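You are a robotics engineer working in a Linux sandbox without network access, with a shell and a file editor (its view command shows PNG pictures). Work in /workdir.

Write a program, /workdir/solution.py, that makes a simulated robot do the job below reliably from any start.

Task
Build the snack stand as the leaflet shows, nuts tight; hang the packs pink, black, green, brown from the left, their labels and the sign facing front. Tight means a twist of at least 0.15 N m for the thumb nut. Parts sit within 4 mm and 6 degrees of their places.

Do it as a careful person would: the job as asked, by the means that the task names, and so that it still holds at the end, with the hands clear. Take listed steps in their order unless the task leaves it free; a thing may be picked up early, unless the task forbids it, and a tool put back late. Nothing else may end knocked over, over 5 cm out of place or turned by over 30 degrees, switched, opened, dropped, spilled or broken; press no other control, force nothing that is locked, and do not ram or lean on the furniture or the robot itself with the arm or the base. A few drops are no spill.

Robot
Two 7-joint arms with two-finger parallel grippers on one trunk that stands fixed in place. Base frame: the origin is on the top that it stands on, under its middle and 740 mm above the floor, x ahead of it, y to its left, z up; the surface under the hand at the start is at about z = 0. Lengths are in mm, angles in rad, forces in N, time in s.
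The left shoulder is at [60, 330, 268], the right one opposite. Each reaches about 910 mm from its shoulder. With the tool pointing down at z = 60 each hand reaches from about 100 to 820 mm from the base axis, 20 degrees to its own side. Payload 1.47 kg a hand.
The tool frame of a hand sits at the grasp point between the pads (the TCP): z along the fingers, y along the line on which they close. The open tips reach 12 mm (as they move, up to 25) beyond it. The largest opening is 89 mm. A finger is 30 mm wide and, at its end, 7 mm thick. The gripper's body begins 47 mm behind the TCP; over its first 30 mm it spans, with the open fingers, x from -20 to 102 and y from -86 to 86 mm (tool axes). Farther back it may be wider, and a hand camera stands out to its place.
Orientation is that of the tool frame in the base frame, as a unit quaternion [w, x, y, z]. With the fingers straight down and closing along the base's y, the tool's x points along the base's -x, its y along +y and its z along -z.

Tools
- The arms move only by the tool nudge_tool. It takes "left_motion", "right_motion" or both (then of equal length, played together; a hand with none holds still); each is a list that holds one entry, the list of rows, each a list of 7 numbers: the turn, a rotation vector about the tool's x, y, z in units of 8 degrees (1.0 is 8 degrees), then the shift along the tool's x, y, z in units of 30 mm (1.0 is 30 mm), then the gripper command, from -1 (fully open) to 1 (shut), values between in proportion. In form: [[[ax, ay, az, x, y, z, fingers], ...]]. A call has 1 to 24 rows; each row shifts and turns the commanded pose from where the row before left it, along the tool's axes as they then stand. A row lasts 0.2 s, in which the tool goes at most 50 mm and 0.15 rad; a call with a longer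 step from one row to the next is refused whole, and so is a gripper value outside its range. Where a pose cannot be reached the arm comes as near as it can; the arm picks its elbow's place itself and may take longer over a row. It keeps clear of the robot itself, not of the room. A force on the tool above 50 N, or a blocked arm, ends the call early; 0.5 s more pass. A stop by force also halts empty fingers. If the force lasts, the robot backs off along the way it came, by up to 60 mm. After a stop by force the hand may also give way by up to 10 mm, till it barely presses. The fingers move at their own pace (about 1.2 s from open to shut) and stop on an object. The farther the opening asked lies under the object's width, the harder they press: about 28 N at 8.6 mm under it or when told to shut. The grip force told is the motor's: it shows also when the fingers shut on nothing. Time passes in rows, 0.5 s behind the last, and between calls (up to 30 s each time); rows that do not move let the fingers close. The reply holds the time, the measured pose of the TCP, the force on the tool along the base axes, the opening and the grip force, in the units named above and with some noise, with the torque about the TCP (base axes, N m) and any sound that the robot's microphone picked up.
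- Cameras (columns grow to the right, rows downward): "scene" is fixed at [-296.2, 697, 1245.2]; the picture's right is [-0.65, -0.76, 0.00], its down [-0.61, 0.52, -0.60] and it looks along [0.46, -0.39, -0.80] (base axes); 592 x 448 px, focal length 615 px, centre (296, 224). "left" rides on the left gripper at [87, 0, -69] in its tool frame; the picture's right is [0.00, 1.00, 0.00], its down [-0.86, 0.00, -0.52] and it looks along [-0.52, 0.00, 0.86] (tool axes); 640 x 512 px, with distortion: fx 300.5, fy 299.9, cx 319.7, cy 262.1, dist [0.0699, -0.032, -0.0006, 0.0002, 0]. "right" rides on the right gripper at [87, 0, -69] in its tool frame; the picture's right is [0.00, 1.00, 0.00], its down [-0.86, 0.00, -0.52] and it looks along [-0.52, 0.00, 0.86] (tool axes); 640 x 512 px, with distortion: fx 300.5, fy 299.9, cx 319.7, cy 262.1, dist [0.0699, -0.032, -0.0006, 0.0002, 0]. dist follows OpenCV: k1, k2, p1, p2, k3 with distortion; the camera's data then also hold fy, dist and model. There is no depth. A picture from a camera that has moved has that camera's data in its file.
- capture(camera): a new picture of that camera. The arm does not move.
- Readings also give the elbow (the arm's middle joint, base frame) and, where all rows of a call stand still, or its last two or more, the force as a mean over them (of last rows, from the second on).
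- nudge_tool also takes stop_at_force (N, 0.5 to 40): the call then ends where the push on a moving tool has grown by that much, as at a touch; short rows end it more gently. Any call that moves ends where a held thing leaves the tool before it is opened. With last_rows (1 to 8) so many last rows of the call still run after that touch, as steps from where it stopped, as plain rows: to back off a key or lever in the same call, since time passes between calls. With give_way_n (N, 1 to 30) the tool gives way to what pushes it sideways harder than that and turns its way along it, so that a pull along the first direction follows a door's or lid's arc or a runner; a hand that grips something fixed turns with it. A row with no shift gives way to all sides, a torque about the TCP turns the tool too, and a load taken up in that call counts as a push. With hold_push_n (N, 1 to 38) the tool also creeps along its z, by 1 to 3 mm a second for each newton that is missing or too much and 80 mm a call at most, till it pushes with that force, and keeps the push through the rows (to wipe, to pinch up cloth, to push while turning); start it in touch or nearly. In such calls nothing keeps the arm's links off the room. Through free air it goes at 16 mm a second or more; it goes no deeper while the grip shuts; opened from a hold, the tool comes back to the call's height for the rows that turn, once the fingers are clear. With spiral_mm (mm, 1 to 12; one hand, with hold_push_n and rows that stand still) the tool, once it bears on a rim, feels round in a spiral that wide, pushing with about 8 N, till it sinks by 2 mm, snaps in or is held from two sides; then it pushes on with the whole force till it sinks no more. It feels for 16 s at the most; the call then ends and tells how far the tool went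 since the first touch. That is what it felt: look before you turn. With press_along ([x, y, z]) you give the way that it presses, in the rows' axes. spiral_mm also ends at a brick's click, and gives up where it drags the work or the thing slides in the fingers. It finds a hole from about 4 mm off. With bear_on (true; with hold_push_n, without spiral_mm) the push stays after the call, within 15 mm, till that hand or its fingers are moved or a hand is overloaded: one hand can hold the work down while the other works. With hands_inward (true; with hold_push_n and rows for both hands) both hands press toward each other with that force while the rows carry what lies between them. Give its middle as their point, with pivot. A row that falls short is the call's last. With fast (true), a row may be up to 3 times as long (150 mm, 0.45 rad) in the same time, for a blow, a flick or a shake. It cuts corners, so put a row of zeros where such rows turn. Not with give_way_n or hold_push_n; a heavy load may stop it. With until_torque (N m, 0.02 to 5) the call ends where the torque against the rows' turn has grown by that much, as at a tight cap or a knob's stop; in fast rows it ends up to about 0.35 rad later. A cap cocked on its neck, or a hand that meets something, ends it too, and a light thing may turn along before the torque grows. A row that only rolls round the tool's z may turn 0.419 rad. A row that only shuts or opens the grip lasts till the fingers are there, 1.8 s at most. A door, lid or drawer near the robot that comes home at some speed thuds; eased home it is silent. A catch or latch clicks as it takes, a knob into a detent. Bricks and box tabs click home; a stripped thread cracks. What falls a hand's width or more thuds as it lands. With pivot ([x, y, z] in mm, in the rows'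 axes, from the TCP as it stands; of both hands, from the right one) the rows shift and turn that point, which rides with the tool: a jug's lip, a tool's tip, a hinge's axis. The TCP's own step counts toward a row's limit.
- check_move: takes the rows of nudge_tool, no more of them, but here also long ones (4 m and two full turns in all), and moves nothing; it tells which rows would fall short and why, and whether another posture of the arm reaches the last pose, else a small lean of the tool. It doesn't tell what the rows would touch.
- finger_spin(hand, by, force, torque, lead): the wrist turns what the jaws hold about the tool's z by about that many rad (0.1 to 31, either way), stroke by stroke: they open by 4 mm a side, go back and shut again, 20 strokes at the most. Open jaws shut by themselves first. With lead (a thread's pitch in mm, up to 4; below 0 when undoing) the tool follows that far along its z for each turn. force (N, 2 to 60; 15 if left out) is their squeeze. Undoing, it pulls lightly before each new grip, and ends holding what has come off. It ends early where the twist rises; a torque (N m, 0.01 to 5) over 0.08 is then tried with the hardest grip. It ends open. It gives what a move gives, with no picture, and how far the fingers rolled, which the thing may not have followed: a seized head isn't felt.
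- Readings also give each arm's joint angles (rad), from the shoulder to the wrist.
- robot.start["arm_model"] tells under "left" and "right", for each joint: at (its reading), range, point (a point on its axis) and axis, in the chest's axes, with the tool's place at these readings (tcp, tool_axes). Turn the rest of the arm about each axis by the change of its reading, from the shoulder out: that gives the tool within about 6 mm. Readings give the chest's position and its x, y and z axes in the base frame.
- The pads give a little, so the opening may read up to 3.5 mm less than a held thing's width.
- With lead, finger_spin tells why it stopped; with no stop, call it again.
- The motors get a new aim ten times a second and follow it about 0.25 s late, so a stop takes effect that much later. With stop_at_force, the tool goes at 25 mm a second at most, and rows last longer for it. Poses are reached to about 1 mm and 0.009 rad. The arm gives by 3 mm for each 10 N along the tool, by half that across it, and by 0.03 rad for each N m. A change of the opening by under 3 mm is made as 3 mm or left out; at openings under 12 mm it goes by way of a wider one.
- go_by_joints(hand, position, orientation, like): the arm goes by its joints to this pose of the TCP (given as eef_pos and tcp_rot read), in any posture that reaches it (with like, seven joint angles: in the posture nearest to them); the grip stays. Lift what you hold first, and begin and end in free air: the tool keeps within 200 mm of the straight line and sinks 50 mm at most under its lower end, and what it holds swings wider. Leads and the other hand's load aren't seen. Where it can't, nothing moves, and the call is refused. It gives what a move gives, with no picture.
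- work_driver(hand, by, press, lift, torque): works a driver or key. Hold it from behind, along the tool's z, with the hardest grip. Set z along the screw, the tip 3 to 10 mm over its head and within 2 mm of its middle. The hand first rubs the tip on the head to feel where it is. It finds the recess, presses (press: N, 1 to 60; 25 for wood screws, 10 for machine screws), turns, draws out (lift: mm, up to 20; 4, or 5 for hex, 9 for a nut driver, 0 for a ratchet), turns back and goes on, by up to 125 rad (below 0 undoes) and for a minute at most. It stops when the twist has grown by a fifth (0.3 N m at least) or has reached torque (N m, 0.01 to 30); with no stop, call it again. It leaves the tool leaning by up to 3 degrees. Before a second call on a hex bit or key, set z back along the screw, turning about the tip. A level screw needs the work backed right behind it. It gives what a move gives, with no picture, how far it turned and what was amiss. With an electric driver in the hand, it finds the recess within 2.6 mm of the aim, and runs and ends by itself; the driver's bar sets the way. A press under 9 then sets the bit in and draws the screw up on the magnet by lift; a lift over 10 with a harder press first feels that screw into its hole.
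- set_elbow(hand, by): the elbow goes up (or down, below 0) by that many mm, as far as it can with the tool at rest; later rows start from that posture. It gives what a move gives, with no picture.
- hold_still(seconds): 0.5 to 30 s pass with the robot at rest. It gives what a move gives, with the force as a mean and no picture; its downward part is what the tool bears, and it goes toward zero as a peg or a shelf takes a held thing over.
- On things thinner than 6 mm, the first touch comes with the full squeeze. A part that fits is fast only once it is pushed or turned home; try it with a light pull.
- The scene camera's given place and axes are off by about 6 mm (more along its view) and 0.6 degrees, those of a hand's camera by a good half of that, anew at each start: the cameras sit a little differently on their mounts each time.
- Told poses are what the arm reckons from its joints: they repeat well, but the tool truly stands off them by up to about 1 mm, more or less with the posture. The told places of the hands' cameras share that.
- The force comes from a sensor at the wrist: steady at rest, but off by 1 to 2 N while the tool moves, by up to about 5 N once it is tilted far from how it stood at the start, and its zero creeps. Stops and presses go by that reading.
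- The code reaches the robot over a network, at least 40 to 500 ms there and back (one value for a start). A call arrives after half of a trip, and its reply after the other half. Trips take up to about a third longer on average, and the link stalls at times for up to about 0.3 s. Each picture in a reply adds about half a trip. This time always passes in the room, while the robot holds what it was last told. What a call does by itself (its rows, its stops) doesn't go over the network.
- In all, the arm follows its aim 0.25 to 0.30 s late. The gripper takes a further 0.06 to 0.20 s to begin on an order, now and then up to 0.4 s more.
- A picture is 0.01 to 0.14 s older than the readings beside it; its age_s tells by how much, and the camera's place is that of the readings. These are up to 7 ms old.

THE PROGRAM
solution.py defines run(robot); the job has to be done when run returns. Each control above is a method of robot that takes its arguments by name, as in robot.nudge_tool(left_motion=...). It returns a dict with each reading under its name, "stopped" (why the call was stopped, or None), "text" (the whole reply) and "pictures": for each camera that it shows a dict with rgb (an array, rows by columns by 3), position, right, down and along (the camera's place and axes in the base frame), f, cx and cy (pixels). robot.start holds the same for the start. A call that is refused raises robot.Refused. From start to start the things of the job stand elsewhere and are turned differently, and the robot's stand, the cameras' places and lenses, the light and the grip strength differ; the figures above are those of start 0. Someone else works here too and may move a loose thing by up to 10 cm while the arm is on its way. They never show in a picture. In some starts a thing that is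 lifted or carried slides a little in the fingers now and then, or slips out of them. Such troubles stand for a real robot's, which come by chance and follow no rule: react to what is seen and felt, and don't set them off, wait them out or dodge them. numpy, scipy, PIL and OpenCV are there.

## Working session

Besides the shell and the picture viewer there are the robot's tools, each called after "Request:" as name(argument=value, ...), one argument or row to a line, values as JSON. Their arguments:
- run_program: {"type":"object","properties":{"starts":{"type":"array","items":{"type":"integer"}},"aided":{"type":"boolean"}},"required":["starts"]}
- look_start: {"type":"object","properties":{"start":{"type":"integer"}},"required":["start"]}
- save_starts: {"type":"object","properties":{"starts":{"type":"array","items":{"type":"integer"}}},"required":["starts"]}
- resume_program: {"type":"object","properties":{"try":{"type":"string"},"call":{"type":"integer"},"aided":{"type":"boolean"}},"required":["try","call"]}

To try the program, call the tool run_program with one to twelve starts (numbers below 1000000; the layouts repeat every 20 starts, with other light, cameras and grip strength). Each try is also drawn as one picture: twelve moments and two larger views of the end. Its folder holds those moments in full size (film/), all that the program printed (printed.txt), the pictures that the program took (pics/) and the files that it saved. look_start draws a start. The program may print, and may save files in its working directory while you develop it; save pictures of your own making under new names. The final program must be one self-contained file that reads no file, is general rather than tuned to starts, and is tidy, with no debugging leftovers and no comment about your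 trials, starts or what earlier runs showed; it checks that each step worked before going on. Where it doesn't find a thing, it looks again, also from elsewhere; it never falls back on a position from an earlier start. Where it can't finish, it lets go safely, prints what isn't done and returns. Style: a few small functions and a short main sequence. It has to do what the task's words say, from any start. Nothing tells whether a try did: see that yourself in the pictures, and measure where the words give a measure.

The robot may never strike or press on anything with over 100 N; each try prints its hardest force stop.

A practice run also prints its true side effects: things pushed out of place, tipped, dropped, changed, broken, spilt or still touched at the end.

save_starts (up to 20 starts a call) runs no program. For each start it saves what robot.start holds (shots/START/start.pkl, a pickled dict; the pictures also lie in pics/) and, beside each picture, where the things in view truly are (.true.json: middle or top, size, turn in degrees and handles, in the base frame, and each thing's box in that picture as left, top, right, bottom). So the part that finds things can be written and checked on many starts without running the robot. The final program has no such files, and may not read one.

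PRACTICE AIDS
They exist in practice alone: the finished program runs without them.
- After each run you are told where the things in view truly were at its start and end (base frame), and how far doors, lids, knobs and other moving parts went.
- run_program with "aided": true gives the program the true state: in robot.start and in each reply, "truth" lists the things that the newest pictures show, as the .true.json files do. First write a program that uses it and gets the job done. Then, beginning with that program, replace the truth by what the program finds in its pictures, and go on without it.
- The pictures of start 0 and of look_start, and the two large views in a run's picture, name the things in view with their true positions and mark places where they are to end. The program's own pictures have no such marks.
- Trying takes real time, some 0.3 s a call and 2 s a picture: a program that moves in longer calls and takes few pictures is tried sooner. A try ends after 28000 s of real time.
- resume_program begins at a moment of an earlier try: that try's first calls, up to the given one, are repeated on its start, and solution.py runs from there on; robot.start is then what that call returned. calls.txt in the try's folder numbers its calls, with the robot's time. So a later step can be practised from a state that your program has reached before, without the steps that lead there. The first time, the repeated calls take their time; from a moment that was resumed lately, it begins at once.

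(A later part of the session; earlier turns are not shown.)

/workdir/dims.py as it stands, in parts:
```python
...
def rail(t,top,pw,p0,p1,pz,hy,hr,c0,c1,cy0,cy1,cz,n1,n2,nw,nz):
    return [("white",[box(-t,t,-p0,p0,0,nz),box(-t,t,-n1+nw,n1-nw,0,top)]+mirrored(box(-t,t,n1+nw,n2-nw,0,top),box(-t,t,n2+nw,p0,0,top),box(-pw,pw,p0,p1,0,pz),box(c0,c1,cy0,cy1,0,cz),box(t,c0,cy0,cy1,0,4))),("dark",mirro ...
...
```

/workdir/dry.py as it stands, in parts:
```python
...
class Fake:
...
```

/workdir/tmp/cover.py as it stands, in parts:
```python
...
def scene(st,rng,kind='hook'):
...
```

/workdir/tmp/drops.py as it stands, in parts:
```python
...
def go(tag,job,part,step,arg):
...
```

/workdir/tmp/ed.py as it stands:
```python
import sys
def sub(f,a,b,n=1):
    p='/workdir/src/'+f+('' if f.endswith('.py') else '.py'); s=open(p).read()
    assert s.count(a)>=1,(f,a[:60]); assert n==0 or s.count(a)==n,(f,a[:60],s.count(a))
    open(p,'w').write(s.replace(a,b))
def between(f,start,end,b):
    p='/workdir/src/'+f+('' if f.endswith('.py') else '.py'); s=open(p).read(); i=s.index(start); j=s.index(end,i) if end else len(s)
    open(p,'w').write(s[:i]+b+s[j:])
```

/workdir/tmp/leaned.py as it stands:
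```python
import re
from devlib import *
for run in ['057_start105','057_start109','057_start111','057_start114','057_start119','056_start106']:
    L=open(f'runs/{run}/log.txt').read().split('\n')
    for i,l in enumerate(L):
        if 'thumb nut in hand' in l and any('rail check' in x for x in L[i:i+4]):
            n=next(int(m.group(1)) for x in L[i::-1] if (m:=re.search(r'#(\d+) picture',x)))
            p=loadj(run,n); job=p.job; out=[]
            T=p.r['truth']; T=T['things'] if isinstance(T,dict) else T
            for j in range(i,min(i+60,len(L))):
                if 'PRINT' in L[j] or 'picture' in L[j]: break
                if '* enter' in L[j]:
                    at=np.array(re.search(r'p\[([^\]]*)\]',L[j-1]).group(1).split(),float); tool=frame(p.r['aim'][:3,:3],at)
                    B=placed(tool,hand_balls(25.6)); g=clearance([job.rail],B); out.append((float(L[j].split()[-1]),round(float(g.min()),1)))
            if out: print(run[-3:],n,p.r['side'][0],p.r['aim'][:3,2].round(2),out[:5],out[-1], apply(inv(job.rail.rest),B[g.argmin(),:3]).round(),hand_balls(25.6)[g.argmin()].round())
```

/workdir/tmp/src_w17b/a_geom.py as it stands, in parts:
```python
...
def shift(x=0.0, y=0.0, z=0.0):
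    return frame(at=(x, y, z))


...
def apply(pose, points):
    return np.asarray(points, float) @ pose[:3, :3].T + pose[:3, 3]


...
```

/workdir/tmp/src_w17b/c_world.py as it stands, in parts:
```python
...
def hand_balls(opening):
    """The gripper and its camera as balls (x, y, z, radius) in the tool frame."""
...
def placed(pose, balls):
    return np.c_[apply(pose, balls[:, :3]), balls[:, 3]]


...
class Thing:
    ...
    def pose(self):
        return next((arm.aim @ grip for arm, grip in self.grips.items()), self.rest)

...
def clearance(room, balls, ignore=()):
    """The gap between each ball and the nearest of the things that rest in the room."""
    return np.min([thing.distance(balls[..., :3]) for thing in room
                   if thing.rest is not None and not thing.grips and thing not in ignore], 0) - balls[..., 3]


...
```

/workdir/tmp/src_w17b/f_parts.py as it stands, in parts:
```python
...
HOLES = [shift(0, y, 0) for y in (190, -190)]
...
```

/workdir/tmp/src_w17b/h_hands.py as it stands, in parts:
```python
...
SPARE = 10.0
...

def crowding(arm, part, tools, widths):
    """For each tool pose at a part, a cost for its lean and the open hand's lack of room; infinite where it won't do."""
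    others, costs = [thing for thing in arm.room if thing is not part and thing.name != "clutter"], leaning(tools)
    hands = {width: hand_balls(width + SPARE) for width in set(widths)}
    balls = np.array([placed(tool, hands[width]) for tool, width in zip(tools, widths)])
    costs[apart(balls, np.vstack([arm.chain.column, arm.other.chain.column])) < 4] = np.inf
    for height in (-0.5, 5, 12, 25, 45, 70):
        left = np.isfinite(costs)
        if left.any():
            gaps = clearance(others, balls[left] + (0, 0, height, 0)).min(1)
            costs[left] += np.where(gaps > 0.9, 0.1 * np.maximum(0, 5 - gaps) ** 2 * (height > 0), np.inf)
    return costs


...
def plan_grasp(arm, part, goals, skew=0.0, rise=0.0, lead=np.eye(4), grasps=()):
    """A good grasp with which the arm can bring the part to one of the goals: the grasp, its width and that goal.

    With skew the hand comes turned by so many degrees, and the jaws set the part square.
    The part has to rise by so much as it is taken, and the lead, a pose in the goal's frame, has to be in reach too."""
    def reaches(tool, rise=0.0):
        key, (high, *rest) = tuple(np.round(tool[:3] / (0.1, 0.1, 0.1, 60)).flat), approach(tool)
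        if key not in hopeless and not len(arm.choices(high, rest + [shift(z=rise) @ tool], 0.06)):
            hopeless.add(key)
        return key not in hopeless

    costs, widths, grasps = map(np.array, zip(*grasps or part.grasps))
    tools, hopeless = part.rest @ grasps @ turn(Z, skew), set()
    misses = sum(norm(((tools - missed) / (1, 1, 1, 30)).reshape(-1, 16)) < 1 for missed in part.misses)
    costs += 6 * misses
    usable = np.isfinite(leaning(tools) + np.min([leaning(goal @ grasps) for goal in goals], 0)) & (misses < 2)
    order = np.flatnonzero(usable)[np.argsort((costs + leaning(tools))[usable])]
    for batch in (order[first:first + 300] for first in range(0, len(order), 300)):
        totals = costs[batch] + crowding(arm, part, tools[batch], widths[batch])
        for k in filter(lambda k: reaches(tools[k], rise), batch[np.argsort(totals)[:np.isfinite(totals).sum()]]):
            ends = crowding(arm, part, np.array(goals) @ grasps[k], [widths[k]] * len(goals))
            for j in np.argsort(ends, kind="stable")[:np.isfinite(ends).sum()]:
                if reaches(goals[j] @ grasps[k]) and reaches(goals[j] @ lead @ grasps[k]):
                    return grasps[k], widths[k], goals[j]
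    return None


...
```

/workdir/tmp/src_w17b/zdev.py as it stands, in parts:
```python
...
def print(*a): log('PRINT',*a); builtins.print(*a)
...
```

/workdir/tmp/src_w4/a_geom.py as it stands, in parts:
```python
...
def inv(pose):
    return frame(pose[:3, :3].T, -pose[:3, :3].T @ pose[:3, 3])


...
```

```bash
cd /workdir && cp -r src tmp/src_w18a && cat > tmp/e1.py <<'EOF'
from ed import *
sub('h_hands',"""            ends = crowding(arm, part, np.array(goals) @ grasps[k], [widths[k]] * len(goals))
""","""            ends = np.maximum(*(crowding(arm, part, np.array(goals) @ grasps[k], [opening] * len(goals))
                                for opening in (widths[k], widths[k] + SPARE)))
""")
sub('h_hands',"""def crowding(arm, part, tools, widths):
    \"\"\"For each tool pose at a part, a cost for its lean and the open hand's lack of room; infinite where it won't do.\"\"\"""",
"""def crowding(arm, part, tools, openings):
    \"\"\"For each tool pose at a part, a cost for its lean and the hand's lack of room; infinite where it won't do.\"\"\"""")
sub('h_hands',"""    hands = {width: hand_balls(width + SPARE) for width in set(widths)}
    balls = np.array([placed(tool, hands[width]) for tool, width in zip(tools, widths)])
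""","""    hands = {opening: hand_balls(opening) for opening in set(openings)}
    balls = np.array([placed(tool, hands[opening]) for tool, opening in zip(tools, openings)])
""")
sub('h_hands',"crowding(arm, part, tools[batch], widths[batch])","crowding(arm, part, tools[batch], widths[batch] + SPARE)")
EOF
PYTHONPATH=tmp python tmp/e1.py; grep -n "crowding" src/*.py dry.py tmp/cover.py tmp/real.py; cat dry.py; cat py; cat build.py
```

```text
src/h_hands.py:34:def crowding(arm, part, tools, openings):
src/h_hands.py:71:        totals = costs[batch] + crowding(arm, part, tools[batch], widths[batch] + SPARE)
src/h_hands.py:73:            ends = np.maximum(*(crowding(arm, part, np.array(goals) @ grasps[k], [opening] * len(goals))
# kinematic dry run with stubbed vision: ./py dry.py steps starts...   (steps like 0,1,2 or all)
import sys,devlib as D
from devlib import *
class Refused(Exception): pass
class Fake:
    Refused=Refused
    def __init__(s,job): s.job=job; s.r=job.left.reading; s.r['stopped']=None; s.worst=(99,''); s.n=0; s.slack=9
    def put(s,a,q):
        T=a.chain.forward(np.array(q)[None])[0][0]; x,y,z,w=Rotation.from_matrix(T[:3,:3]).as_quat(); h=a.side
        s.r.update({h+'_eef_pos':T[:3,3].tolist(),h+'_tcp_rot':[w,x,y,z],h+'_joint angles':list(q)}); return {}
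    def go_by_joints(s,hand,position,orientation,like): s.n+=1; return s.put(getattr(s.job,hand),like)
    def nudge_tool(s,**k):
        arms=[a for a in s.job.arms if a.side+'_motion' in k]; T={a:a.aim for a in arms}
        for i in range(len(k[arms[0].side+'_motion'][0])):
            for a in arms:
                r=k[a.side+'_motion'][0][i]; assert norm(r[3:6])*30<50 and norm(r[:3])*8<(24 if abs(r[2])>0.99*norm(r[:3]) else 8.6),r
                T[a]=T[a]@twist(np.r_[np.array(r[3:6])*30,np.array(r[:3])*8]); q,ok=a.chain.solve(T[a],a.joints[None]); s.put(a,q[0])
                s.slack=min(s.slack,a.chain.slack(q[0]) if ok[0] else -9)
                s.r[a.side+'_grip_width']=max((1-r[6])/2*89,s.W)
        for a in arms:
            b=a.chain.balls(a.joints[None],hand_balls(a.width))[0]; o=a.other.chain.balls(a.other.joints[None],hand_balls(a.other.width))[0]
            g=(cdist(b[:,:3],o[:,:3])-b[:,3:]-o[:,3]).min(); s.worst=min(s.worst,(round(g),'other arm'))
            for t in s.job.room:
                if t.rest is not None and not t.grips and t is not s.part and t.name!='clutter': s.worst=min(s.worst,(round(clearance([t],b).min()),t.name))
        return {}
Arm.capture=lambda s:None
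Part.check=lambda *a,**k:None
Part.spot=lambda *a,**k:True
def round_up(job,pictures,near=None,reach=0):
    for kind in (job.nuts,job.hooks):
        loose=[p for p in kind if not p.fitted]; R=[p.rest for p in loose if p.rest is not None]
        R.sort(key=lambda r:sum(norm(apply(r,kind[0].core)-l)<15 for l in job.letdowns))
        for p,r in zip(loose,R+[None]*4): p.rest=r; p.score=0 if r is None else 0.8 if near is not None and norm(p.middle-near)<75 else 0.5
D.round_up=round_up
_choose=D.choose
def choose(*a):
    r=_choose(*a); F.how+='' if r[2]=='seat' else f'{r[2][0]}{r[3]}'; return r
D.choose=choose
D.fit=lambda thing,prior,*a,**k:(prior,1)
D.regard=lambda arm,part,pictures=None:[None]
D.feel_height=lambda *a:None
_take=D.take
def take(part,grasps,width,*a,**k): F.W=width; F.g=[part.pose@g for g in grasps.values()][0]; _take(part,grasps,width,*a,**k)
D.take=take
_let_go=D.let_go
def let_go(*a): F.W=0; return _let_go(*a)
D.let_go=let_go
_lower=D.lower
def lower(part,goal,force):
    if 'pack' in part.name: return 7
    _lower(part,goal,0); return 0
D.lower=lower
_look=D.look
def look(*a,**k):
    r=_look(*a,**k); F.views.append(len(r)); return r
D.look=look
_run_down=D.run_down
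def run_down(arm):
    start=arm.aim
    for a in (-23,23,0): arm.move(start@turn(Z,a))
    return 0.3
D.run_down=run_down
LAST=[]
_travel=Arm.travel
def travel(s,pose,then=(),**k): LAST[:]=[s,pose,then]; return _travel(s,pose,then,**k)
Arm.travel=travel
def near(a,q):
    b=a.chain.balls(q[None],a.balls())[0]
    return [(t.name,round(clearance([t],b).min())) for t in a.room if t.rest is not None and not t.grips and clearance([t],b).min()<20]
def why(a,pose,then):
    q=a.chain.postures(pose); c=a.choices(pose,then)
    return f"\n    from {a.pose[:3,3].round()} {a.joints} gap {a.gaps(a.joints[None]).round()} {near(a,a.joints)} raised {len(a.raised(a.joints))}\n    to {pose[:3,3].round()} z{pose[:3,2]} postures {len(q)} plain {len(a.choices(pose))} choices {len(c)} "+(f"{c[0]} {near(a,c[0])} raised {len(a.raised(c[0]))}" if len(c) else f"{a.gaps(q).round() if len(q) else ''}")
D.calibrate=lambda *a:MOUNT.copy()
want=range(16) if sys.argv[1]=='all' else eval('['+sys.argv[1]+']')
for st in map(int,sys.argv[2:]):
    job=layout(st,np.random.default_rng(1)); F=Fake(job); F.W=0; t0=time.time(); out=[]
    t=[t for t in truth(st) if 'notched' in t['name']][0]; job.rail.rest=tpose(t,14)@shift(-6)
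    for p,S in zip(job.posts,POST_STANDS): p.rest=job.board.rest@S
    for p in job.nuts+job.hooks:
        if p.rest is not None: settle(job,p)
    for a in job.arms: a.robot=F; F.put(a,a.joints); a.aim=a.pose
    if -1 in want:
        r=pickle.load(open(f'/workdir/shots/{st}/start.pkl','rb')); F.part=None; F.views=[]; wall=job.side_wall.rest; job.clutter.rest=shift(z=202)
        for a in job.arms: F.put(a,r[a.side+'_joint angles']); a.aim=a.pose
        g0=[round(a.gaps(a.joints[None])[0]) for a in job.arms]
        try: overview(job.left); overview(job.right); job.side_wall.rest=wall
        except Failed as e: print(st,e,F.views,why(*LAST)); continue
        look(job.right,np.mean([p.rest[:3,3] for p in job.packs if p.rest is not None],0)-6.5*Z,280,40,np.array([180,0,150,30,-150,-30])); q=job.right.joints; park(job.right)
        out.append(f'survey{F.views} {g0} {q.round(1)} n{F.n} wall{wall[1,3]:.0f}'); job.clutter.rest=shift(z=58)
    for k,(step,part,*args) in enumerate(D.steps(job)):
        F.part=part; F.worst=(99,''); F.slack=9; F.views=[]; F.how=''
        if k in want and part.rest is not None:
            try:
              try: step(job,part,*args)
              except Failed as e:
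                if 'no room' not in str(e): raise
                F.how+='NOROOM'; round_up(job,None); step(job,part,*args)
              out.append(f"{k}:{F.how}L{np.degrees(np.arcsin(-F.g[1,2])):.0f} {F.worst[0]}{F.worst[1][:4]}"+(f" slack{F.slack:.2f}" if F.slack<0.1 else '')+(f" v{F.views}" if F.views and min(F.views)<(1 if k>10 else 2) else ''))
            except Failed as e: out.append(f"{k}:FAILED {e} {why(*LAST)}"); break
        elif step.__name__!='tighten':
            part.fitted=True
            part.rest={'set_post':lambda:job.base.rest@args[0]@shift(z=-30),'set_rail':lambda:job.base.rest@shift(22.5,0,178),'set_nut':lambda:job.rail.rest@args[0]@shift(z=8),'set_hook':lambda:job.rail.rest@args[0],'set_pack':lambda:args[0].rest@shift(-25,0,2.7),'set_sign':lambda:job.rail.rest@SLOT}[step.__name__]()
    print(st,*out,f'{time.time()-t0:.0f}s',flush=True)
    if os.environ.get('WHY') and 'FAILED' in out[-1]:
        a,pose,then=LAST; goal=a.choices(pose,then)[0]; S,E=a.raised(a.joints),a.raised(goal)
        def tell(p,q):
            way=np.linspace(p,q,30); g=a.gaps(way); k=g.argmin(); return f"{a.is_clear(p,q,15,True)} min {g.min():.0f} at {k} {a.chain.forward(way[k][None])[0][0][:3,3].round()} {near(a,way[k])}"
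        for q in S[1:]: print('  up',tell(S[0],q))
        for q in E[1:]: print('  down',tell(q,goal))
        for p in S[::2]:
            for q in E[::2]: print('  across',tell(p,q))
#!/bin/bash
cd /workdir; PYTHONPATH=/workdir:$PYTHONPATH exec python "$@"
# build.py [dev]: solution.py from src (notes stripped); with dev: notes kept + logging wrappers
import glob,re,sys
dev=len(sys.argv)>1
s=''.join(open(f).read() for f in sorted(glob.glob('/workdir/src/[a-y]_*.py')))
if dev: s+='\n\n'+open('/workdir/src/zdev.py').read()+'\n'+open('/workdir/exp.py').read()
else: s=re.sub(r'^ *note\(.*\)\n','',s,flags=re.M); assert 'note(' not in s
open('/workdir/solution.py','w').write(s); compile(s,'solution.py','exec'); print(len(s.split('\n')),'lines',len(s),'chars')
```

```bash
cd /workdir && (timeout 550 ./py tmp/drops.py over 0 20 > tmp/o1.txt 2>&1 & timeout 550 ./py tmp/drops.py over 20 40 > tmp/o2.txt 2>&1; wait; cat tmp/o1.txt tmp/o2.txt)
```

```text
0 [ 49. 185. 192.] abs[275. 179.] OK  l:lying l:seat (2, 'rail') 2s
1 [ 16. 191. 192.] abs[250. 123.] OK  l:lying l:seat (2, 'rail') 1s
2 [ 16. 191. 192.] abs[297.  58.] OK  l:lying l:seat (2, 'rail') 1s
3 [ 16. 191. 192.] abs[301. 140.] OK  l:lying l:seat (2, 'rail') 2s
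4 [ 45. 186. 192.] abs[326. 117.] OK  l:lying l:seat (2, 'rail') 1s
5 [ 16. 191. 192.] abs[244. 214.] OK  l:lying l:seat (2, 'rail') 1s
6 [ -1. 191. 192.] abs[225. 162.] OK  l:lying l:seat (2, 'rail') 1s
7 [ 36. 188. 192.] abs[278. 176.] OK  l:lying l:seat (2, 'rail') 1s
8 [ 29. 189. 192.] abs[272.  58.] OK  l:lying l:seat (2, 'rail') 1s
9 [ 26. 190. 192.] abs[270. 164.] OK  l:lying l:seat (2, 'rail') 1s
10 [ 36. 188. 192.] abs[259. 199.] OK  l:lying l:seat (2, 'rail') 1s
11 [ 26. 190. 192.] abs[247. 120.] OK  l:lying l:seat (2, 'rail') 1s
12 [ 22. 190. 192.] abs[328. 182.] OK  l:lying l:seat (2, 'rail') 1s
13 [ 32. 189. 192.] abs[271. 194.] OK  l:lying l:seat (2, 'rail') 2s
14 [ -13. -191.  192.] abs[ 236. -277.] OK  l:lying r:seat (0, 'rail') 9s
15 [ 26. 190. 192.] abs[275. 173.] OK  l:lying l:seat (2, 'rail') 1s
16 [ 26. 190. 192.] abs[325.  86.] OK  l:lying l:seat (2, 'rail') 1s
17 [ 32. 189. 192.] abs[306. 113.] OK  l:lying l:seat (2, 'rail') 1s
18 [  6. 191. 192.] abs[240.  64.] OK  l:lying l:seat (2, 'rail') 1s
19 [ 26. 190. 192.] abs[297. 248.] OK  l:lying l:seat (2, 'rail') 2s
20 [  -4. -191.  192.] abs[ 222. -197.] OK  l:lying r:seat (2, 'rail') 7s
21 [  29. -189.  192.] abs[ 263. -257.] OK  l:lying r:seat (-1, 'rail') 8s
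22 [  29. -189.  192.] abs[ 310. -322.] OK  l:lying r:seat (-1, 'rail') 9s
23 [  29. -189.  192.] abs[ 314. -240.] OK  l:lying l:seat (-1, 'rail') 3s
24 [  -1. -191.  192.] abs[ 280. -260.] OK  l:lying r:seat (2, 'rail') 10s
25 [  29. -189.  192.] abs[ 257. -166.] OK  l:lying l:seat (-1, 'rail') 2s
26 [  45. -186.  192.] abs[ 271. -215.] OK  l:lying r:seat (2, 'rail') 8s
27 [   9. -191.  192.] abs[ 251. -203.] OK  l:lying r:seat (1, 'rail') 7s
28 [  16. -191.  192.] abs[ 259. -322.] OK  l:lying r:seat (0, 'rail') 7s
29 [  19. -190.  192.] abs[ 263. -216.] OK  l:lying r:seat (-1, 'rail') 7s
30 [   9. -191.  192.] abs[ 232. -180.] OK  l:lying r:seat (2, 'rail') 8s
31 [  19. -190.  192.] abs[ 240. -260.] OK  l:lying r:seat (-1, 'rail') 7s
32 [  22. -190.  192.] abs[ 328. -198.] OK  l:lying l:seat (-1, 'rail') 1s
33 [  13. -191.  192.] abs[ 252. -186.] OK  l:lying l:seat (2, 'parts board') 1s
34 [-32. 189. 192.] abs[217. 103.] OK  l:lying l:seat (2, 'rail') 1s
35 [  19. -190.  192.] abs[ 268. -207.] OK  l:lying l:seat (-1, 'rail') 1s
36 [  19. -190.  192.] abs[ 318. -294.] OK  l:lying r:seat (-1, 'rail') 7s
37 [  13. -191.  192.] abs[ 287. -267.] OK  l:lying r:seat (2, 'rail') 8s
38 [  39. -187.  192.] abs[ 273. -314.] OK  l:lying r:seat (2, 'rail') 7s
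39 [  19. -190.  192.] abs[ 290. -132.] OK  l:lying l:seat (1, 'rail') 1s
```

```bash
cd /workdir && cat > tmp/dbg1.py <<'EOF'
import sys; sys.argv=['x','over','0','0']
exec(open('tmp/drops.py').read().split("mode,a,b=")[0])
_n=Fake.nudge_tool
import traceback
def nud(s,**k):
    w=s.worst; r=_n(s,**k)
    if s.worst!=w and s.worst[0]<2:
        a=[a for a in s.job.arms if a.side+'_motion' in k][0]; B=placed(a.pose,hand_balls(a.width)); g=clearance([s.job.rail],B)
        print('   ',s.worst,[f.name for f in traceback.extract_stack()[2:-3]],a.width,apply(inv(s.job.rail.rest),B[g.argmin(),:3]).round(1),hand_balls(a.width)[g.argmin()].round(),a.pose[:3,2].round(2))
    return r
Fake.nudge_tool=nud
for seed in (21,23,25,14,27):
    rng=np.random.default_rng(seed); st=seed%20; job,part,n=CV.scene(st,rng,'nut'); h=seed//20%2; part=job.nuts[h]
    for p,H in zip(job.nuts,HOLES): p.rest=job.rail.rest@H@shift(z=8 if p is part else 14); p.fitted=True
    go(str(seed),job,part,set_nut,HOLES[h])
EOF
./py tmp/dbg1.py
```

```text
    (-1, 'rail') ['set_nut', 'fetch', 'take', 'take'] 25.6 [  -2.1 -167.4   27.8] [-15.  14.   1.   1.] [-0.35 -0.61 -0.71]
21 OK  l:lying r:seat (-1, 'rail') 7s
    (-1, 'rail') ['set_nut', 'fetch', 'take', 'take'] 25.6 [  -2.1 -167.4   27.8] [-15.  14.   1.   1.] [-0.35 -0.61 -0.71]
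23 OK  l:lying l:seat (-1, 'rail') 3s
    (-1, 'rail') ['set_nut', 'fetch', 'take', 'take'] 25.6 [  -2.1 -167.4   27.8] [-15.  14.   1.   1.] [-0.35 -0.61 -0.71]
25 OK  l:lying l:seat (-1, 'rail') 1s
    (0, 'rail') ['set_nut', 'fetch', 'take', 'take'] 25.6 [ -4.1 167.7  27.8] [-15. -14.   1.   1.] [ 0.35 -0.61 -0.71]
14 OK  l:lying r:seat (0, 'rail') 8s
    (1, 'rail') ['set_nut', 'enter', 'lower', 'lower', 'carry'] 25.6 [ -11.5 -204.    10.6] [15. 14. 24.  1.] [-0.07  0.7  -0.71]
27 OK  l:lying r:seat (1, 'rail') 7s
```

```bash
cd /workdir && cp tmp/src_w18a/h_hands.py src/h_hands.py && cat > tmp/e1.py <<'EOF'
from ed import *
sub('h_hands',"a cost for its lean and the open hand's lack of room; infinite where it won't do.","a cost for its lean and the lack of room, open or shut; infinite where it won't do.")
sub('h_hands',"""    hands = {width: hand_balls(width + SPARE) for width in set(widths)}
""","""    hands = {width: np.vstack([hand_balls(width + SPARE), hand_balls(width)]) for width in set(widths)}
""")
EOF
PYTHONPATH=tmp python tmp/e1.py; (timeout 550 ./py tmp/drops.py over 0 20 > tmp/o1.txt 2>&1 & timeout 550 ./py tmp/drops.py over 20 40 > tmp/o2.txt 2>&1; wait; cat tmp/o1.txt tmp/o2.txt)
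```

```text
0 [ 49. 185. 192.] abs[275. 179.] OK  l:lying l:seat (2, 'rail') 1s
1 [ 16. 191. 192.] abs[250. 123.] OK  l:lying l:seat (2, 'rail') 1s
2 [ 16. 191. 192.] abs[297.  58.] OK  l:lying l:seat (2, 'rail') 1s
3 [ 16. 191. 192.] abs[301. 140.] OK  l:lying l:seat (2, 'rail') 1s
4 [ 45. 186. 192.] abs[326. 117.] OK  l:lying l:seat (2, 'rail') 1s
5 [ 16. 191. 192.] abs[244. 214.] OK  l:lying l:seat (2, 'rail') 1s
6 [ -1. 191. 192.] abs[225. 162.] OK  l:lying l:seat (2, 'rail') 1s
7 [ 36. 188. 192.] abs[278. 176.] OK  l:lying l:seat (2, 'rail') 1s
8 [ 29. 189. 192.] abs[272.  58.] OK  l:lying l:seat (2, 'rail') 1s
9 [ 26. 190. 192.] abs[270. 164.] OK  l:lying l:seat (2, 'rail') 1s
10 [ 36. 188. 192.] abs[259. 199.] OK  l:lying l:seat (2, 'rail') 1s
11 [ 26. 190. 192.] abs[247. 120.] OK  l:lying l:seat (2, 'rail') 1s
12 [ 22. 190. 192.] abs[328. 182.] OK  l:lying l:seat (2, 'rail') 1s
13 [ 32. 189. 192.] abs[271. 194.] OK  l:lying l:seat (2, 'rail') 1s
14 [ -13. -191.  192.] abs[ 236. -277.] OK  l:lying r:seat (2, 'rail') 7s
15 [ 26. 190. 192.] abs[275. 173.] OK  l:lying l:seat (2, 'rail') 1s
16 [ 26. 190. 192.] abs[325.  86.] OK  l:lying l:seat (2, 'rail') 1s
17 [ 32. 189. 192.] abs[306. 113.] OK  l:lying l:seat (2, 'rail') 1s
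18 [  6. 191. 192.] abs[240.  64.] OK  l:lying l:seat (2, 'rail') 1s
19 [ 26. 190. 192.] abs[297. 248.] OK  l:lying l:seat (2, 'rail') 2s
20 [  -4. -191.  192.] abs[ 222. -197.] OK  l:lying r:seat (2, 'rail') 7s
21 [  29. -189.  192.] abs[ 263. -257.] OK  l:lying r:seat (2, 'rail') 8s
22 [  29. -189.  192.] abs[ 310. -322.] OK  l:lying r:seat (2, 'rail') 8s
23 [  29. -189.  192.] abs[ 314. -240.] OK  l:lying l:seat (1, 'rail') 2s
24 [  -1. -191.  192.] abs[ 280. -260.] OK  l:lying r:seat (2, 'rail') 8s
25 [  29. -189.  192.] abs[ 257. -166.] OK  l:lying l:seat (2, 'parts board') 1s
26 [  45. -186.  192.] abs[ 271. -215.] OK  l:lying r:seat (2, 'rail') 7s
27 [   9. -191.  192.] abs[ 251. -203.] OK  l:lying r:seat (1, 'rail') 8s
28 [  16. -191.  192.] abs[ 259. -322.] OK  l:lying r:seat (1, 'rail') 7s
29 [  19. -190.  192.] abs[ 263. -216.] OK  l:lying r:seat (1, 'rail') 7s
30 [   9. -191.  192.] abs[ 232. -180.] OK  l:lying r:seat (2, 'rail') 8s
31 [  19. -190.  192.] abs[ 240. -260.] OK  l:lying r:seat (2, 'rail') 7s
32 [  22. -190.  192.] abs[ 328. -198.] OK  l:lying l:seat (2, 'rail') 1s
33 [  13. -191.  192.] abs[ 252. -186.] OK  l:lying l:seat (2, 'parts board') 1s
34 [-32. 189. 192.] abs[217. 103.] OK  l:lying l:seat (2, 'rail') 1s
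35 [  19. -190.  192.] abs[ 268. -207.] OK  l:lying l:seat (2, 'rail') 1s
36 [  19. -190.  192.] abs[ 318. -294.] OK  l:lying r:seat (2, 'rail') 7s
37 [  13. -191.  192.] abs[ 287. -267.] OK  l:lying r:seat (2, 'rail') 8s
38 [  39. -187.  192.] abs[ 273. -314.] OK  l:lying r:seat (2, 'rail') 7s
39 [  19. -190.  192.] abs[ 290. -132.] OK  l:lying l:seat (2, 'rail') 1s
```

```bash
cd /workdir && WALL=28 timeout 570 ./dryall all
```

```text
0 0:L0 14post 1:L0 8othe 2:L0 2sign 3:L-0 2wall slack0.09 4:L8 2wall slack0.05 5:L0 3rail 6:L-0 3rail 7:L0 3part slack0.06 8:L6 2part 9:L9 2part slack0.09 10:l0u0L-0 2part 11:L-0 2rail slack0.05 12:L-10 2rail slack0.05 13:L-0 2rail 14:L-0 2rail 15:L0 16side 19s
1 0:L-0 14post 1:L-0 31othe 2:L-0 11post v[1] 3:L8 2part slack0.05 4:L-0 2part slack0.08 5:L0 3rail 6:L-0 3rail 7:L0 2part slack0.04 8:L0 2part slack0.04 9:l0u0L-0 1part slack0.08 10:L0 3rail 11:L-0 2rail 12:L-5 2rail slack0.07 13:L-0 2rail 14:L-0 2rail slack0.08 15:L0 42base 20s
2 0:L-0 14post 1:L-0 42base 2:L0 2sign 3:L-0 2part 4:L-4 2part slack0.06 5:L0 3rail 6:L-0 3rail 7:L0 4part 8:L0 3part 9:L-0 3part 10:L0 1leaf 11:L-0 2rail 12:L-0 2rail 13:L-0 2rail 14:L-0 2rail 15:L0 42base 32s
3 0:L-0 14post slack0.09 1:L-0 42base 2:L0 1sign 3:L4 2part slack0.05 4:L-0 2part slack0.04 5:L0 3rail 6:L-0 3rail 7:L42 2wall 8:L-0 3part 9:L-0 2part 10:L-0 2part 11:L-0 2rail 12:L-0 2rail slack0.08 13:L-0 2rail 14:L-0 2rail 15:L0 42base 19s
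4 0:L0 14post 1:L0 42base 2:L0 2sign 3:L10 2part slack0.08 4:L-0 2part slack0.06 5:L0 3rail 6:L-0 3rail 7:L-0 2part 8:u0L-0 2part 9:L13 4rail slack0.06 10:L0 3part 11:L-0 2rail 12:L-0 2rail 13:L-0 2rail 14:L-0 2rail 15:L0 42base 20s
5 0:L-0 14post 1:L-0 42base 2:L0 2sign 3:L8 2part slack0.04 4:L8 2part slack0.06 5:L0 3rail 6:L-0 3rail 7:l0L45 2part slack0.04 8:L0 3part slack0.05 9:l0L-0 2part 10:u0L-0 2part 11:L-0 2rail 12:L-5 2rail slack0.04 13:L-0 2rail 14:L-0 2rail 15:L0 8side 23s
6 0:L0 14post 1:L0 42base 2:L0 2sign 3:L4 2part slack0.07 4:L8 2part slack0.04 5:L0 3rail 6:L-0 3rail 7:L0 2part slack0.04 8:L0 2part slack0.06 9:L0 3part 10:L0 2part 11:L-0 2rail 12:L15 2rail slack0.07 13:L-0 2rail 14:L-0 2rail 15:L0 42base 19s
7 0:L-0 14post 1:L-0 30othe 2:L0 2sign 3:L24 3part slack0.05 4:L-24 2wall slack0.05 5:L0 3rail 6:L-0 3rail 7:L0 3part slack0.04 8:L0 2rail slack0.07 9:L0 3part 10:L0 2leaf 11:L-0 2rail 12:L-10 2rail slack0.04 13:L-0 2rail 14:L-0 2rail 15:L0 8side 17s
8 0:L-0 14post 1:L1 42base 2:L0 2sign 3:L-8 2part slack0.06 4:L4 2part slack0.04 5:L0 3rail 6:L-0 3rail 7:L-0 3part 8:L0 2part 9:L0 4rail 10:L-0 2part 11:L-0 2rail 12:L-0 2rail 13:L-0 2rail 14:L-0 2rail 15:L0 42base 28s
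9 0:L0 14post 1:L0 36othe 2:L0 1sign 3:L24 2part 4:L-8 2part slack0.04 5:L0 3rail 6:L-0 3rail 7:L-15 2rail slack0.06 8:L0 2part slack0.05 9:L0 2part 10:l7L40 2part 11:L-0 2rail 12:L-20 2rail slack0.07 13:L-0 2rail 14:L-0 2rail 15:L0 36side 18s
10 0:L-0 14post 1:L-0 27othe 2:L0 1sign 3:L-0 2part slack0.08 4:L8 2part slack0.07 v[1] 5:L0 3rail 6:L-0 3rail 7:L-0 2part slack0.05 8:L0 2part slack0.05 9:L-0 2part 10:L-0 2part 11:L-0 2rail slack0.08 12:L20 2rail slack0.05 13:L-0 2rail 14:L-0 2rail slack0.08 15:L0 6side 19s
11 0:L-0 14post 1:L-0 8othe 2:L0 1sign 3:L8 2part slack0.06 5:L0 3rail 6:L-0 3rail 7:L-15 2rail slack0.05 8:L0 3part 9:L-0 2part 10:u0L-0 2wall slack0.09 11:L-0 2rail 12:L-0 2rail slack0.04 13:L-0 2rail 14:L-0 2rail 15:L0 42base 16s
12 0:L0 14post 1:L0 42base 2:L0 2sign 3:L4 2part slack0.08 4:L4 2part slack0.06 5:L0 3rail 6:L-0 3rail 7:L0 3part 8:L0 3part 9:L0 3part 10:L0 3part 11:L-0 2rail 12:L-10 2rail slack0.04 13:L-0 2rail 14:L-0 2rail 15:L0 8side 21s
13 0:L-0 14post 1:L-0 38othe 2:L0 1sign 3:L8 2part slack0.09 4:L8 2part slack0.04 5:L0 3rail 6:L-0 3rail 7:L0 3part slack0.04 8:L0 3part 9:L0 2part 10:l0u0L0 2part 11:L-0 2rail 12:L-10 2rail slack0.04 13:L-0 2rail 14:L-0 2rail 15:L0 25side 19s
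14 0:L-0 14post 1:L-0 42base 2:L-0 1sign v[1] 3:L8 2part slack0.06 4:L-8 2part slack0.07 5:L-0 3rail 6:L0 3rail 7:L1 1rail slack0.04 8:L0 4rail 9:L42 2wall 10:L0 3part 11:L-0 2rail 12:L-0 2rail slack0.04 13:L-0 1othe 14:L-0 2rail 15:L-0 26side 36s
15 0:L-0 14post 1:L-0 42base 2:L0 1sign 3:L8 2part slack0.07 4:L4 2part slack0.04 5:L0 3rail 6:L-0 3rail 7:L0 2part slack0.04 8:L0 4part 9:l0u0L-0 2part 10:L0 3rail slack0.09 11:L-0 2rail 12:L-5 2rail slack0.04 13:L-0 2rail 14:L-0 2rail 15:L0 34side 21s
16 0:L-0 14post 1:L-0 42base 2:L0 2sign 3:L-0 2part slack0.07 4:L-4 2part slack0.05 5:L0 3rail 6:L-0 3rail 7:L0 3rail slack0.09 8:L0 2part 9:L-0 2part 10:L-0 2part 11:L-0 2rail 12:L-0 2rail 13:L-0 2rail 14:L-0 2rail 15:L0 42base 32s
17 0:L0 14post 1:L0 42base 2:L-0 11post v[1] 3:L-0 2part slack0.06 4:L4 2part slack0.05 5:L0 3rail 6:L-0 3rail 7:L-1 2rail 8:L0 2part 9:L-0 2part 10:L0 1leaf 11:L-0 2rail 12:L-0 2rail slack0.09 13:L-0 2rail 14:L-0 2rail 15:L0 42base 26s
18 0:L0 14post 1:L-1 42base slack0.08 2:L0 1sign 3:L-0 3part 4:L4 2part slack0.04 5:L0 3rail 6:L-0 3rail 7:L-30 1rail 8:L0 2part 9:L-0 2part 10:L-0 2part 11:L-0 2rail 13:L-0 2rail 14:L-0 2rail 15:L0 42base 20s
19 0:L-0 14post 1:L-0 42base 2:L0 1sign 3:L12 2part slack0.08 4:L4 2part slack0.05 5:L0 3rail 6:L-0 3rail 7:L0 3rail slack0.05 8:L0 3part 9:L5 1rail 10:L0 3part 11:L-0 2rail 12:L-0 2rail slack0.06 13:L-0 2rail 14:L-0 2rail 15:L0 21side 21s
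```

```bash
cd /workdir && ./py tmp/leaned.py; sed -n 1,80p src/zdev.py; cat lg
```

```text
105 116 l [ 0.06  0.4  -0.92] [(0.07, 5.8)] (0.07, 5.8) [ 15. 173.  29.] [ 15. -19.  11.   1.]
105 291 r [-0.01 -0.   -1.  ] [(-1.74, 2.8)] (-1.74, 2.8) [  18. -170.   14.] [15. 14. 24.  1.]
105 388 r [ 0.09  0.58 -0.81] [(6.42, 1.7), (4.72, 0.9), (6.32, 1.3), (4.52, 0.8), (6.62, 1.6)] (6.72, -0.1) [  10. -207.    8.] [ 15. -14.  24.   1.]
105 430 r [ 0.1   0.63 -0.77] [(7.48, 0.0), (7.48, 0.0), (7.38, -0.1), (7.28, -0.2), (6.88, -0.6)] (7.08, -0.4) [  10. -203.    9.] [ 15. -14.  24.   1.]
105 534 r [ 0.09  0.58 -0.81] [(6.3, 1.0), (6.3, -0.0), (6.4, 0.4), (6.2, 0.7), (6.2, 1.5)] (6.3, 1.9) [   9. -209.    8.] [ 15. -14.  24.   1.]
105 576 r [ 0.1   0.64 -0.76] [(6.52, 0.6), (6.42, -0.1), (6.42, -0.2), (6.52, 0.5), (6.22, 0.2)] (6.52, -0.1) [  11. -204.    9.] [ 15. -14.  24.   1.]
109 120 l [-0.03  0.2  -0.98] [(0.48, 5.7)] (0.48, 5.7) [-12. 175.  15.] [-15. -14.  24.   1.]
109 244 r [ 0. -0. -1.] [(-1.42, 5.9)] (-1.42, 5.9) [  13. -191.   15.] [ 0. 14. 24.  1.]
109 319 l [-0.31 -0.51 -0.81] [(7.2, -1.1), (7.3, -1.6), (7.3, -1.8), (7.2, -0.0), (7.3, -0.4)] (7.0, 0.4) [  -4. -167.   25.] [ 15. -14.  18.   1.]
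109 361 l [-0.32 -0.51 -0.8 ] [(7.1, 0.8), (7.3, 0.4), (7.3, -0.1), (7.1, 1.7), (6.9, 1.2)] (7.2, 2.2) [  -4. -162.   31.] [ 15. -14.  11.   1.]
109 403 l [-0.33 -0.51 -0.79] [(7.52, -0.5), (7.42, -1.0), (7.52, -1.3), (7.32, 0.5), (7.42, 0.6)] (7.22, 1.2) [  -5. -163.   26.] [ 15. -14.  18.   1.]
109 504 r [-0.28  0.51 -0.81] [(-0.15, 1.5)] (-0.15, 1.5) [  -8. -204.   11.] [ 0. 14. 24.  1.]
111 115 l [ 0.19 -0.36 -0.91] [(0.74, 0.9)] (0.74, 0.9) [ -3. 167.  30.] [-15. -14.  24.   1.]
111 189 l [ 0.01 -0.   -1.  ] [(5.18, 2.0), (5.08, 1.9), (4.98, 0.9), (-1.72, 1.7)] (-1.72, 1.7) [  -5. -172.   18.] [ 15. -14.  24.   1.]
111 274 l [-0.31 -0.5  -0.81] [(6.4, -1.2), (6.3, -2.2), (6.2, -2.6), (6.2, -1.2), (6.2, -1.1)] (6.0, -1.0) [  -1. -162.   28.] [ 15. -14.  11.   1.]
111 370 l [-0.13 -0.57 -0.81] [(7.0, 4.2), (6.7, 3.4), (-0.5, -0.6)] (-0.5, -0.6) [ -12. -177.    9.] [ 15. -14.  24.   1.]
111 448 l [-0.3  -0.5  -0.81] [(6.57, -1.6), (6.57, -1.7), (6.67, -2.3), (6.67, -0.8), (6.47, -0.9)] (6.57, -0.9) [  -3. -165.   24.] [ 15. -14.  18.   1.]
111 490 l [-0.31 -0.51 -0.8 ] [(6.85, -0.8), (6.75, -2.5), (6.75, -1.9), (6.95, -0.3), (6.95, -0.7)] (7.05, 0.2) [  -4. -166.   24.] [ 15. -14.  18.   1.]
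111 582 l [-0.13 -0.57 -0.81] [(7.16, 5.0), (7.16, 4.4), (7.16, 4.7), (7.16, 4.7), (7.06, 4.8)] (7.16, 4.8) [  18. -168.   35.] [15. 14.  1.  1.]
111 624 l [-0.12 -0.54 -0.83] [(7.29, 5.9), (7.29, 5.5), (7.19, 5.5), (7.19, 5.5), (7.29, 6.2)] (-0.31, 0.8) [  15. -182.   10.] [15. 14. 24.  1.]
114 138 l [-0.05 -0.41 -0.91] [(7.06, 8.2), (7.06, 8.6), (7.16, 7.6), (0.06, 6.2)] (0.06, 6.2) [ 15. 173.  29.] [ 15. -19.  11.   1.]
114 284 r [ 0.05  0.4  -0.91] [(7.5, 7.6), (7.5, 8.1), (7.5, 9.0), (7.7, 7.2), (7.8, 7.9)] (7.5, 8.6) [  -9. -177.   30.] [ 15. -14.  18.   1.]
114 326 r [ 0.05  0.42 -0.91] [(0.68, 6.7)] (0.68, 6.7) [ -11. -169.   29.] [ 15. -14.  11.   1.]
119 129 l [-0.04  0.2  -0.98] [(6.8, 8.0), (6.7, 7.4), (6.7, 8.6), (6.5, 7.0), (6.6, 8.7)] (-0.5, 5.5) [-12. 174.  15.] [-15. -14.  24.   1.]
119 231 l [ 0.08  0.4  -0.91] [(-2.94, 4.7)] (-2.94, 4.7) [  12. -201.   14.] [ 15. -14.  24.   1.]
119 307 l [ 0.31  0.5  -0.81] [(4.01, 0.1)] (4.01, 0.1) [   7. -207.    8.] [  8. -14.  24.   1.]
106 118 l [ 0.24 -0.32 -0.91] [(-0.14, -1.9)] (-0.14, -1.9) [ -2. 166.  27.] [-15. -14.  24.   1.]
106 191 l [ 0.  0. -1.] [(-1.72, 6.5)] (-1.72, 6.5) [ -12. -174.   16.] [-15.  14.  24.   1.]
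106 261 l [-0.23 -0.54 -0.81] [(7.63, -0.4), (7.83, -1.1), (7.73, -1.7), (7.63, -0.1), (7.53, -0.1)] (7.63, 0.6) [  -3. -163.   30.] [ 15. -14.  11.   1.]
106 356 l [-0.24 -0.54 -0.81] [(7.46, -1.4), (7.26, -1.6), (7.36, -0.5), (7.36, -2.0), (7.26, -0.7)] (7.26, -0.8) [  -3. -170.   25.] [ 15. -14.  18.   1.]
106 398 l [-0.24 -0.55 -0.8 ] [(7.21, -0.6), (7.51, -1.9), (7.61, 0.0), (7.51, -1.8), (7.51, -0.8)] (7.61, 0.0) [  -4. -169.   25.] [ 15. -14.  18.   1.]
106 440 l [-0.24 -0.55 -0.8 ] [(2.8, -2.8)] (2.8, -2.8) [  -1. -164.   26.] [ 15. -14.  11.   1.]
# development wrappers: logging + picture dumps + checkpoints
import pickle,builtins,time,os,traceback
np.set_printoptions(precision=3,suppress=True,linewidth=200)
_log=open('log.txt','w')
def log(*a,**k): builtins.print(*a,**k,file=_log,flush=True)
def print(*a): log('PRINT',*a); builtins.print(*a)
def show(T): return f"{T[:3,3].round(1)} y{yaw_of(T):.1f} z{T[:3,2].round(3)[:2]}"
def note(*a): log('    *',*[show(x) if np.shape(x)==(4,4) else round(float(x),2) if isinstance(x,(float,np.floating)) else x for x in a])
_N=[0]; CAP=[2500]
_call=Arm.call
def call(self,control,**kw):
    if self.reading['t']>CAP[0]: raise RuntimeError('dev time cap')
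    _N[0]+=1
    try: s=_call(self,control,**kw)
    except self.robot.Refused as e:
        _N[0]-=1; log('   REFUSED',control,np.round(kw.get('position',[]),0),np.round(kw.get('like',[]),2),str(e)[:300]); raise
    o={k:v for k,v in kw.items() if k not in('left_motion','right_motion','position','orientation','like','hand')}
    r=self.reading; _TRUTH.append((_N[0],r.get('truth')))
    extra=[l for l in r['text'].split('\n') if not l.startswith(('t:','left_','right_','chest','left joints','right joints','stopped'))]
    for a in [self]+[self.other]*(self.other.side+'_motion' in kw):
        T=a.pose; n=len(kw.get(a.side+'_motion',[[]])[0])
        log(f"  #{_N[0]} {a.side[0]} {control[:5]}{n or ''} t{r['t']} p{T[:3,3].round(1)} y{yaw_of(T@DOWN):.1f} z{T[:3,2].round(3)[:2]} w{a.width}/{r[a.side+'_gripper_force']:.0f} F{a.force} M{a.torque}",(str(a.joints.round(1))+('' if np.abs(a.joints-kw['like']).max()<0.15 else ' UNLIKE '+str(np.round(kw['like'],1)))) if control[:2]=='go' else '',o or '',(s or '')[:170],' | '.join(extra)[:300])
    return s
Arm.call=call
_TRUTH=[]
_cap=Arm.capture
class _Spy:
    def __init__(s,robot): s.robot=robot
    def capture(s,**k): s.r=s.robot.capture(**k); return s.r
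def capture(self,name=None):
    _N[0]+=1
    robot=self.robot; self.robot=spy=_Spy(robot); p=_cap(self); self.robot=robot
    r=dict(spy.r); data=dict(r['pictures'][self.side]); r['pictures']={self.side:data}; p.truth=r.get('truth')
    r['side']=self.side; r['reading']={k:v for k,v in self.reading.items() if k not in('pictures','text','truth','arm_model')}; r['mount']=self.mount; r['aim']=self.aim
    r['things']=[(t.name,t.pose,{a.side:g for a,g in t.grips.items()}) for t in self.room]; r['other']=(self.other.pose,self.other.width)
    name=name or '%03d%s'%(_N[0],self.side[0]); p.name=name
    cv2.imwrite(name+'.png',data['rgb'][...,::-1]); data['rgb']=None
    pickle.dump(r,open(name+'.pkl','wb')); log(f'  #{_N[0]} picture',name)
    return p
Arm.capture=capture
def checkpoint(job,name):
    log(f'== {name} after call {_N[0]} t{job.left.reading["t"]} cpu{time.process_time():.0f}')
    pickle.dump(dict(n=_N[0],slots=job.slots,things=[(t.rest,{a.side:g for a,g in t.grips.items()}) for t in job.room],arms={a.side:(a.aim,a.asked,a.mount) for a in(job.left,job.right)},model=job.left.reading['arm_model'],fitted=[getattr(t,'fitted',None) for t in job.room],extra=[{k:getattr(t,k) for k in('origin','goal','misses') if hasattr(t,k)} for t in job.room],narrow=[a.narrowest for a in job.arms],reading={k:v for k,v in job.left.reading.items() if k not in('pictures','truth')},
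        pictures=[getattr(p,'name',None) for p in getattr(job,'pictures',[])],dir=getattr(job,'picdir',os.getcwd())),open(f'state_{name}.pkl','wb'))
def restore(robot,run,name):
    s=pickle.load(open(f'/workdir/runs/{run}/state_{name}.pkl','rb'))
    class R: start={**s['reading'],**robot.start,'pictures':pickle.load(open('/workdir/shots/0/start.pkl','rb'))['pictures']}; Refused=robot.Refused
    job=Job(R); _N[0]=s['n']
    for a in(job.left,job.right): a.robot=robot; a.aim,a.asked,a.mount=s['arms'][a.side]
    for t,(rest,g) in zip(job.room,s['things']): t.rest=rest; t.grips={getattr(job,k):v for k,v in g.items()}
    for t,f in zip(job.room,s.get('fitted',())): t.fitted=f
    for t,e in zip(job.room,s.get('extra',())): t.__dict__.update(e)
    for a,n in zip(job.arms,s.get('narrow',())): a.narrowest=n
    if 'extra' not in s and name not in('survey','posts'):
        for t in job.posts+[job.rail]: t.fitted=True
    job.surveys=1
    if job.packs[0].rest is not None or job.packs[0].origin is not None: job.slots=s.get('slots') or [(p.rest if p.origin is None else p.origin)[:3,3] for p in job.packs]
    return job

def drive(robot,run=None,name=None,first=0,last=99):
    """runs steps first..last, from a checkpoint if given"""
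    if run: job=restore(robot,run,name)
    else: job=Job(robot)
    for k,(step,*args) in enumerate(steps(job)):
        if first<=k<=last:
            persist(job,step,*args)
    withdraw(job); checkpoint(job,'end')
    return job

_persist=persist
def persist(job,step,part,*a):
    k=next(k for k,s in enumerate(steps(job)) if s[0] is step and s[1] is part)
    log(f'-- step {k} {step.__name__}')
    try: _persist(job,step,part,*a)
    except Exception: log(traceback.format_exc()); raise
    checkpoint(job,f's{k+1}')
_survey=survey
def survey(job):
    first=not job.surveys; _survey(job)
    if first: checkpoint(job,'s0')
#!/bin/bash
# lg run [from-pattern] [lines] : compact log view
f=$(ls -d /workdir/runs/$1* | tail -1)/log.txt
if [ -n "$2" ]; then sed -n "/$2/,\$p" $f; else cat $f; fi | head -${3:-400} | sed -E 's/\[ +/[/g; s/ +\]/]/g; s/ +/ /g; s/ M\[-?0\.[0-9]* -?0\.[0-9]* -?0\.[0-9]*\] \[/ [/; s/the force on the tool changed by as much.*/F/; s/\{.stop_at_force.: ([0-9.]+)\}/saf\1/' | cut -c1-${W:-190}
```

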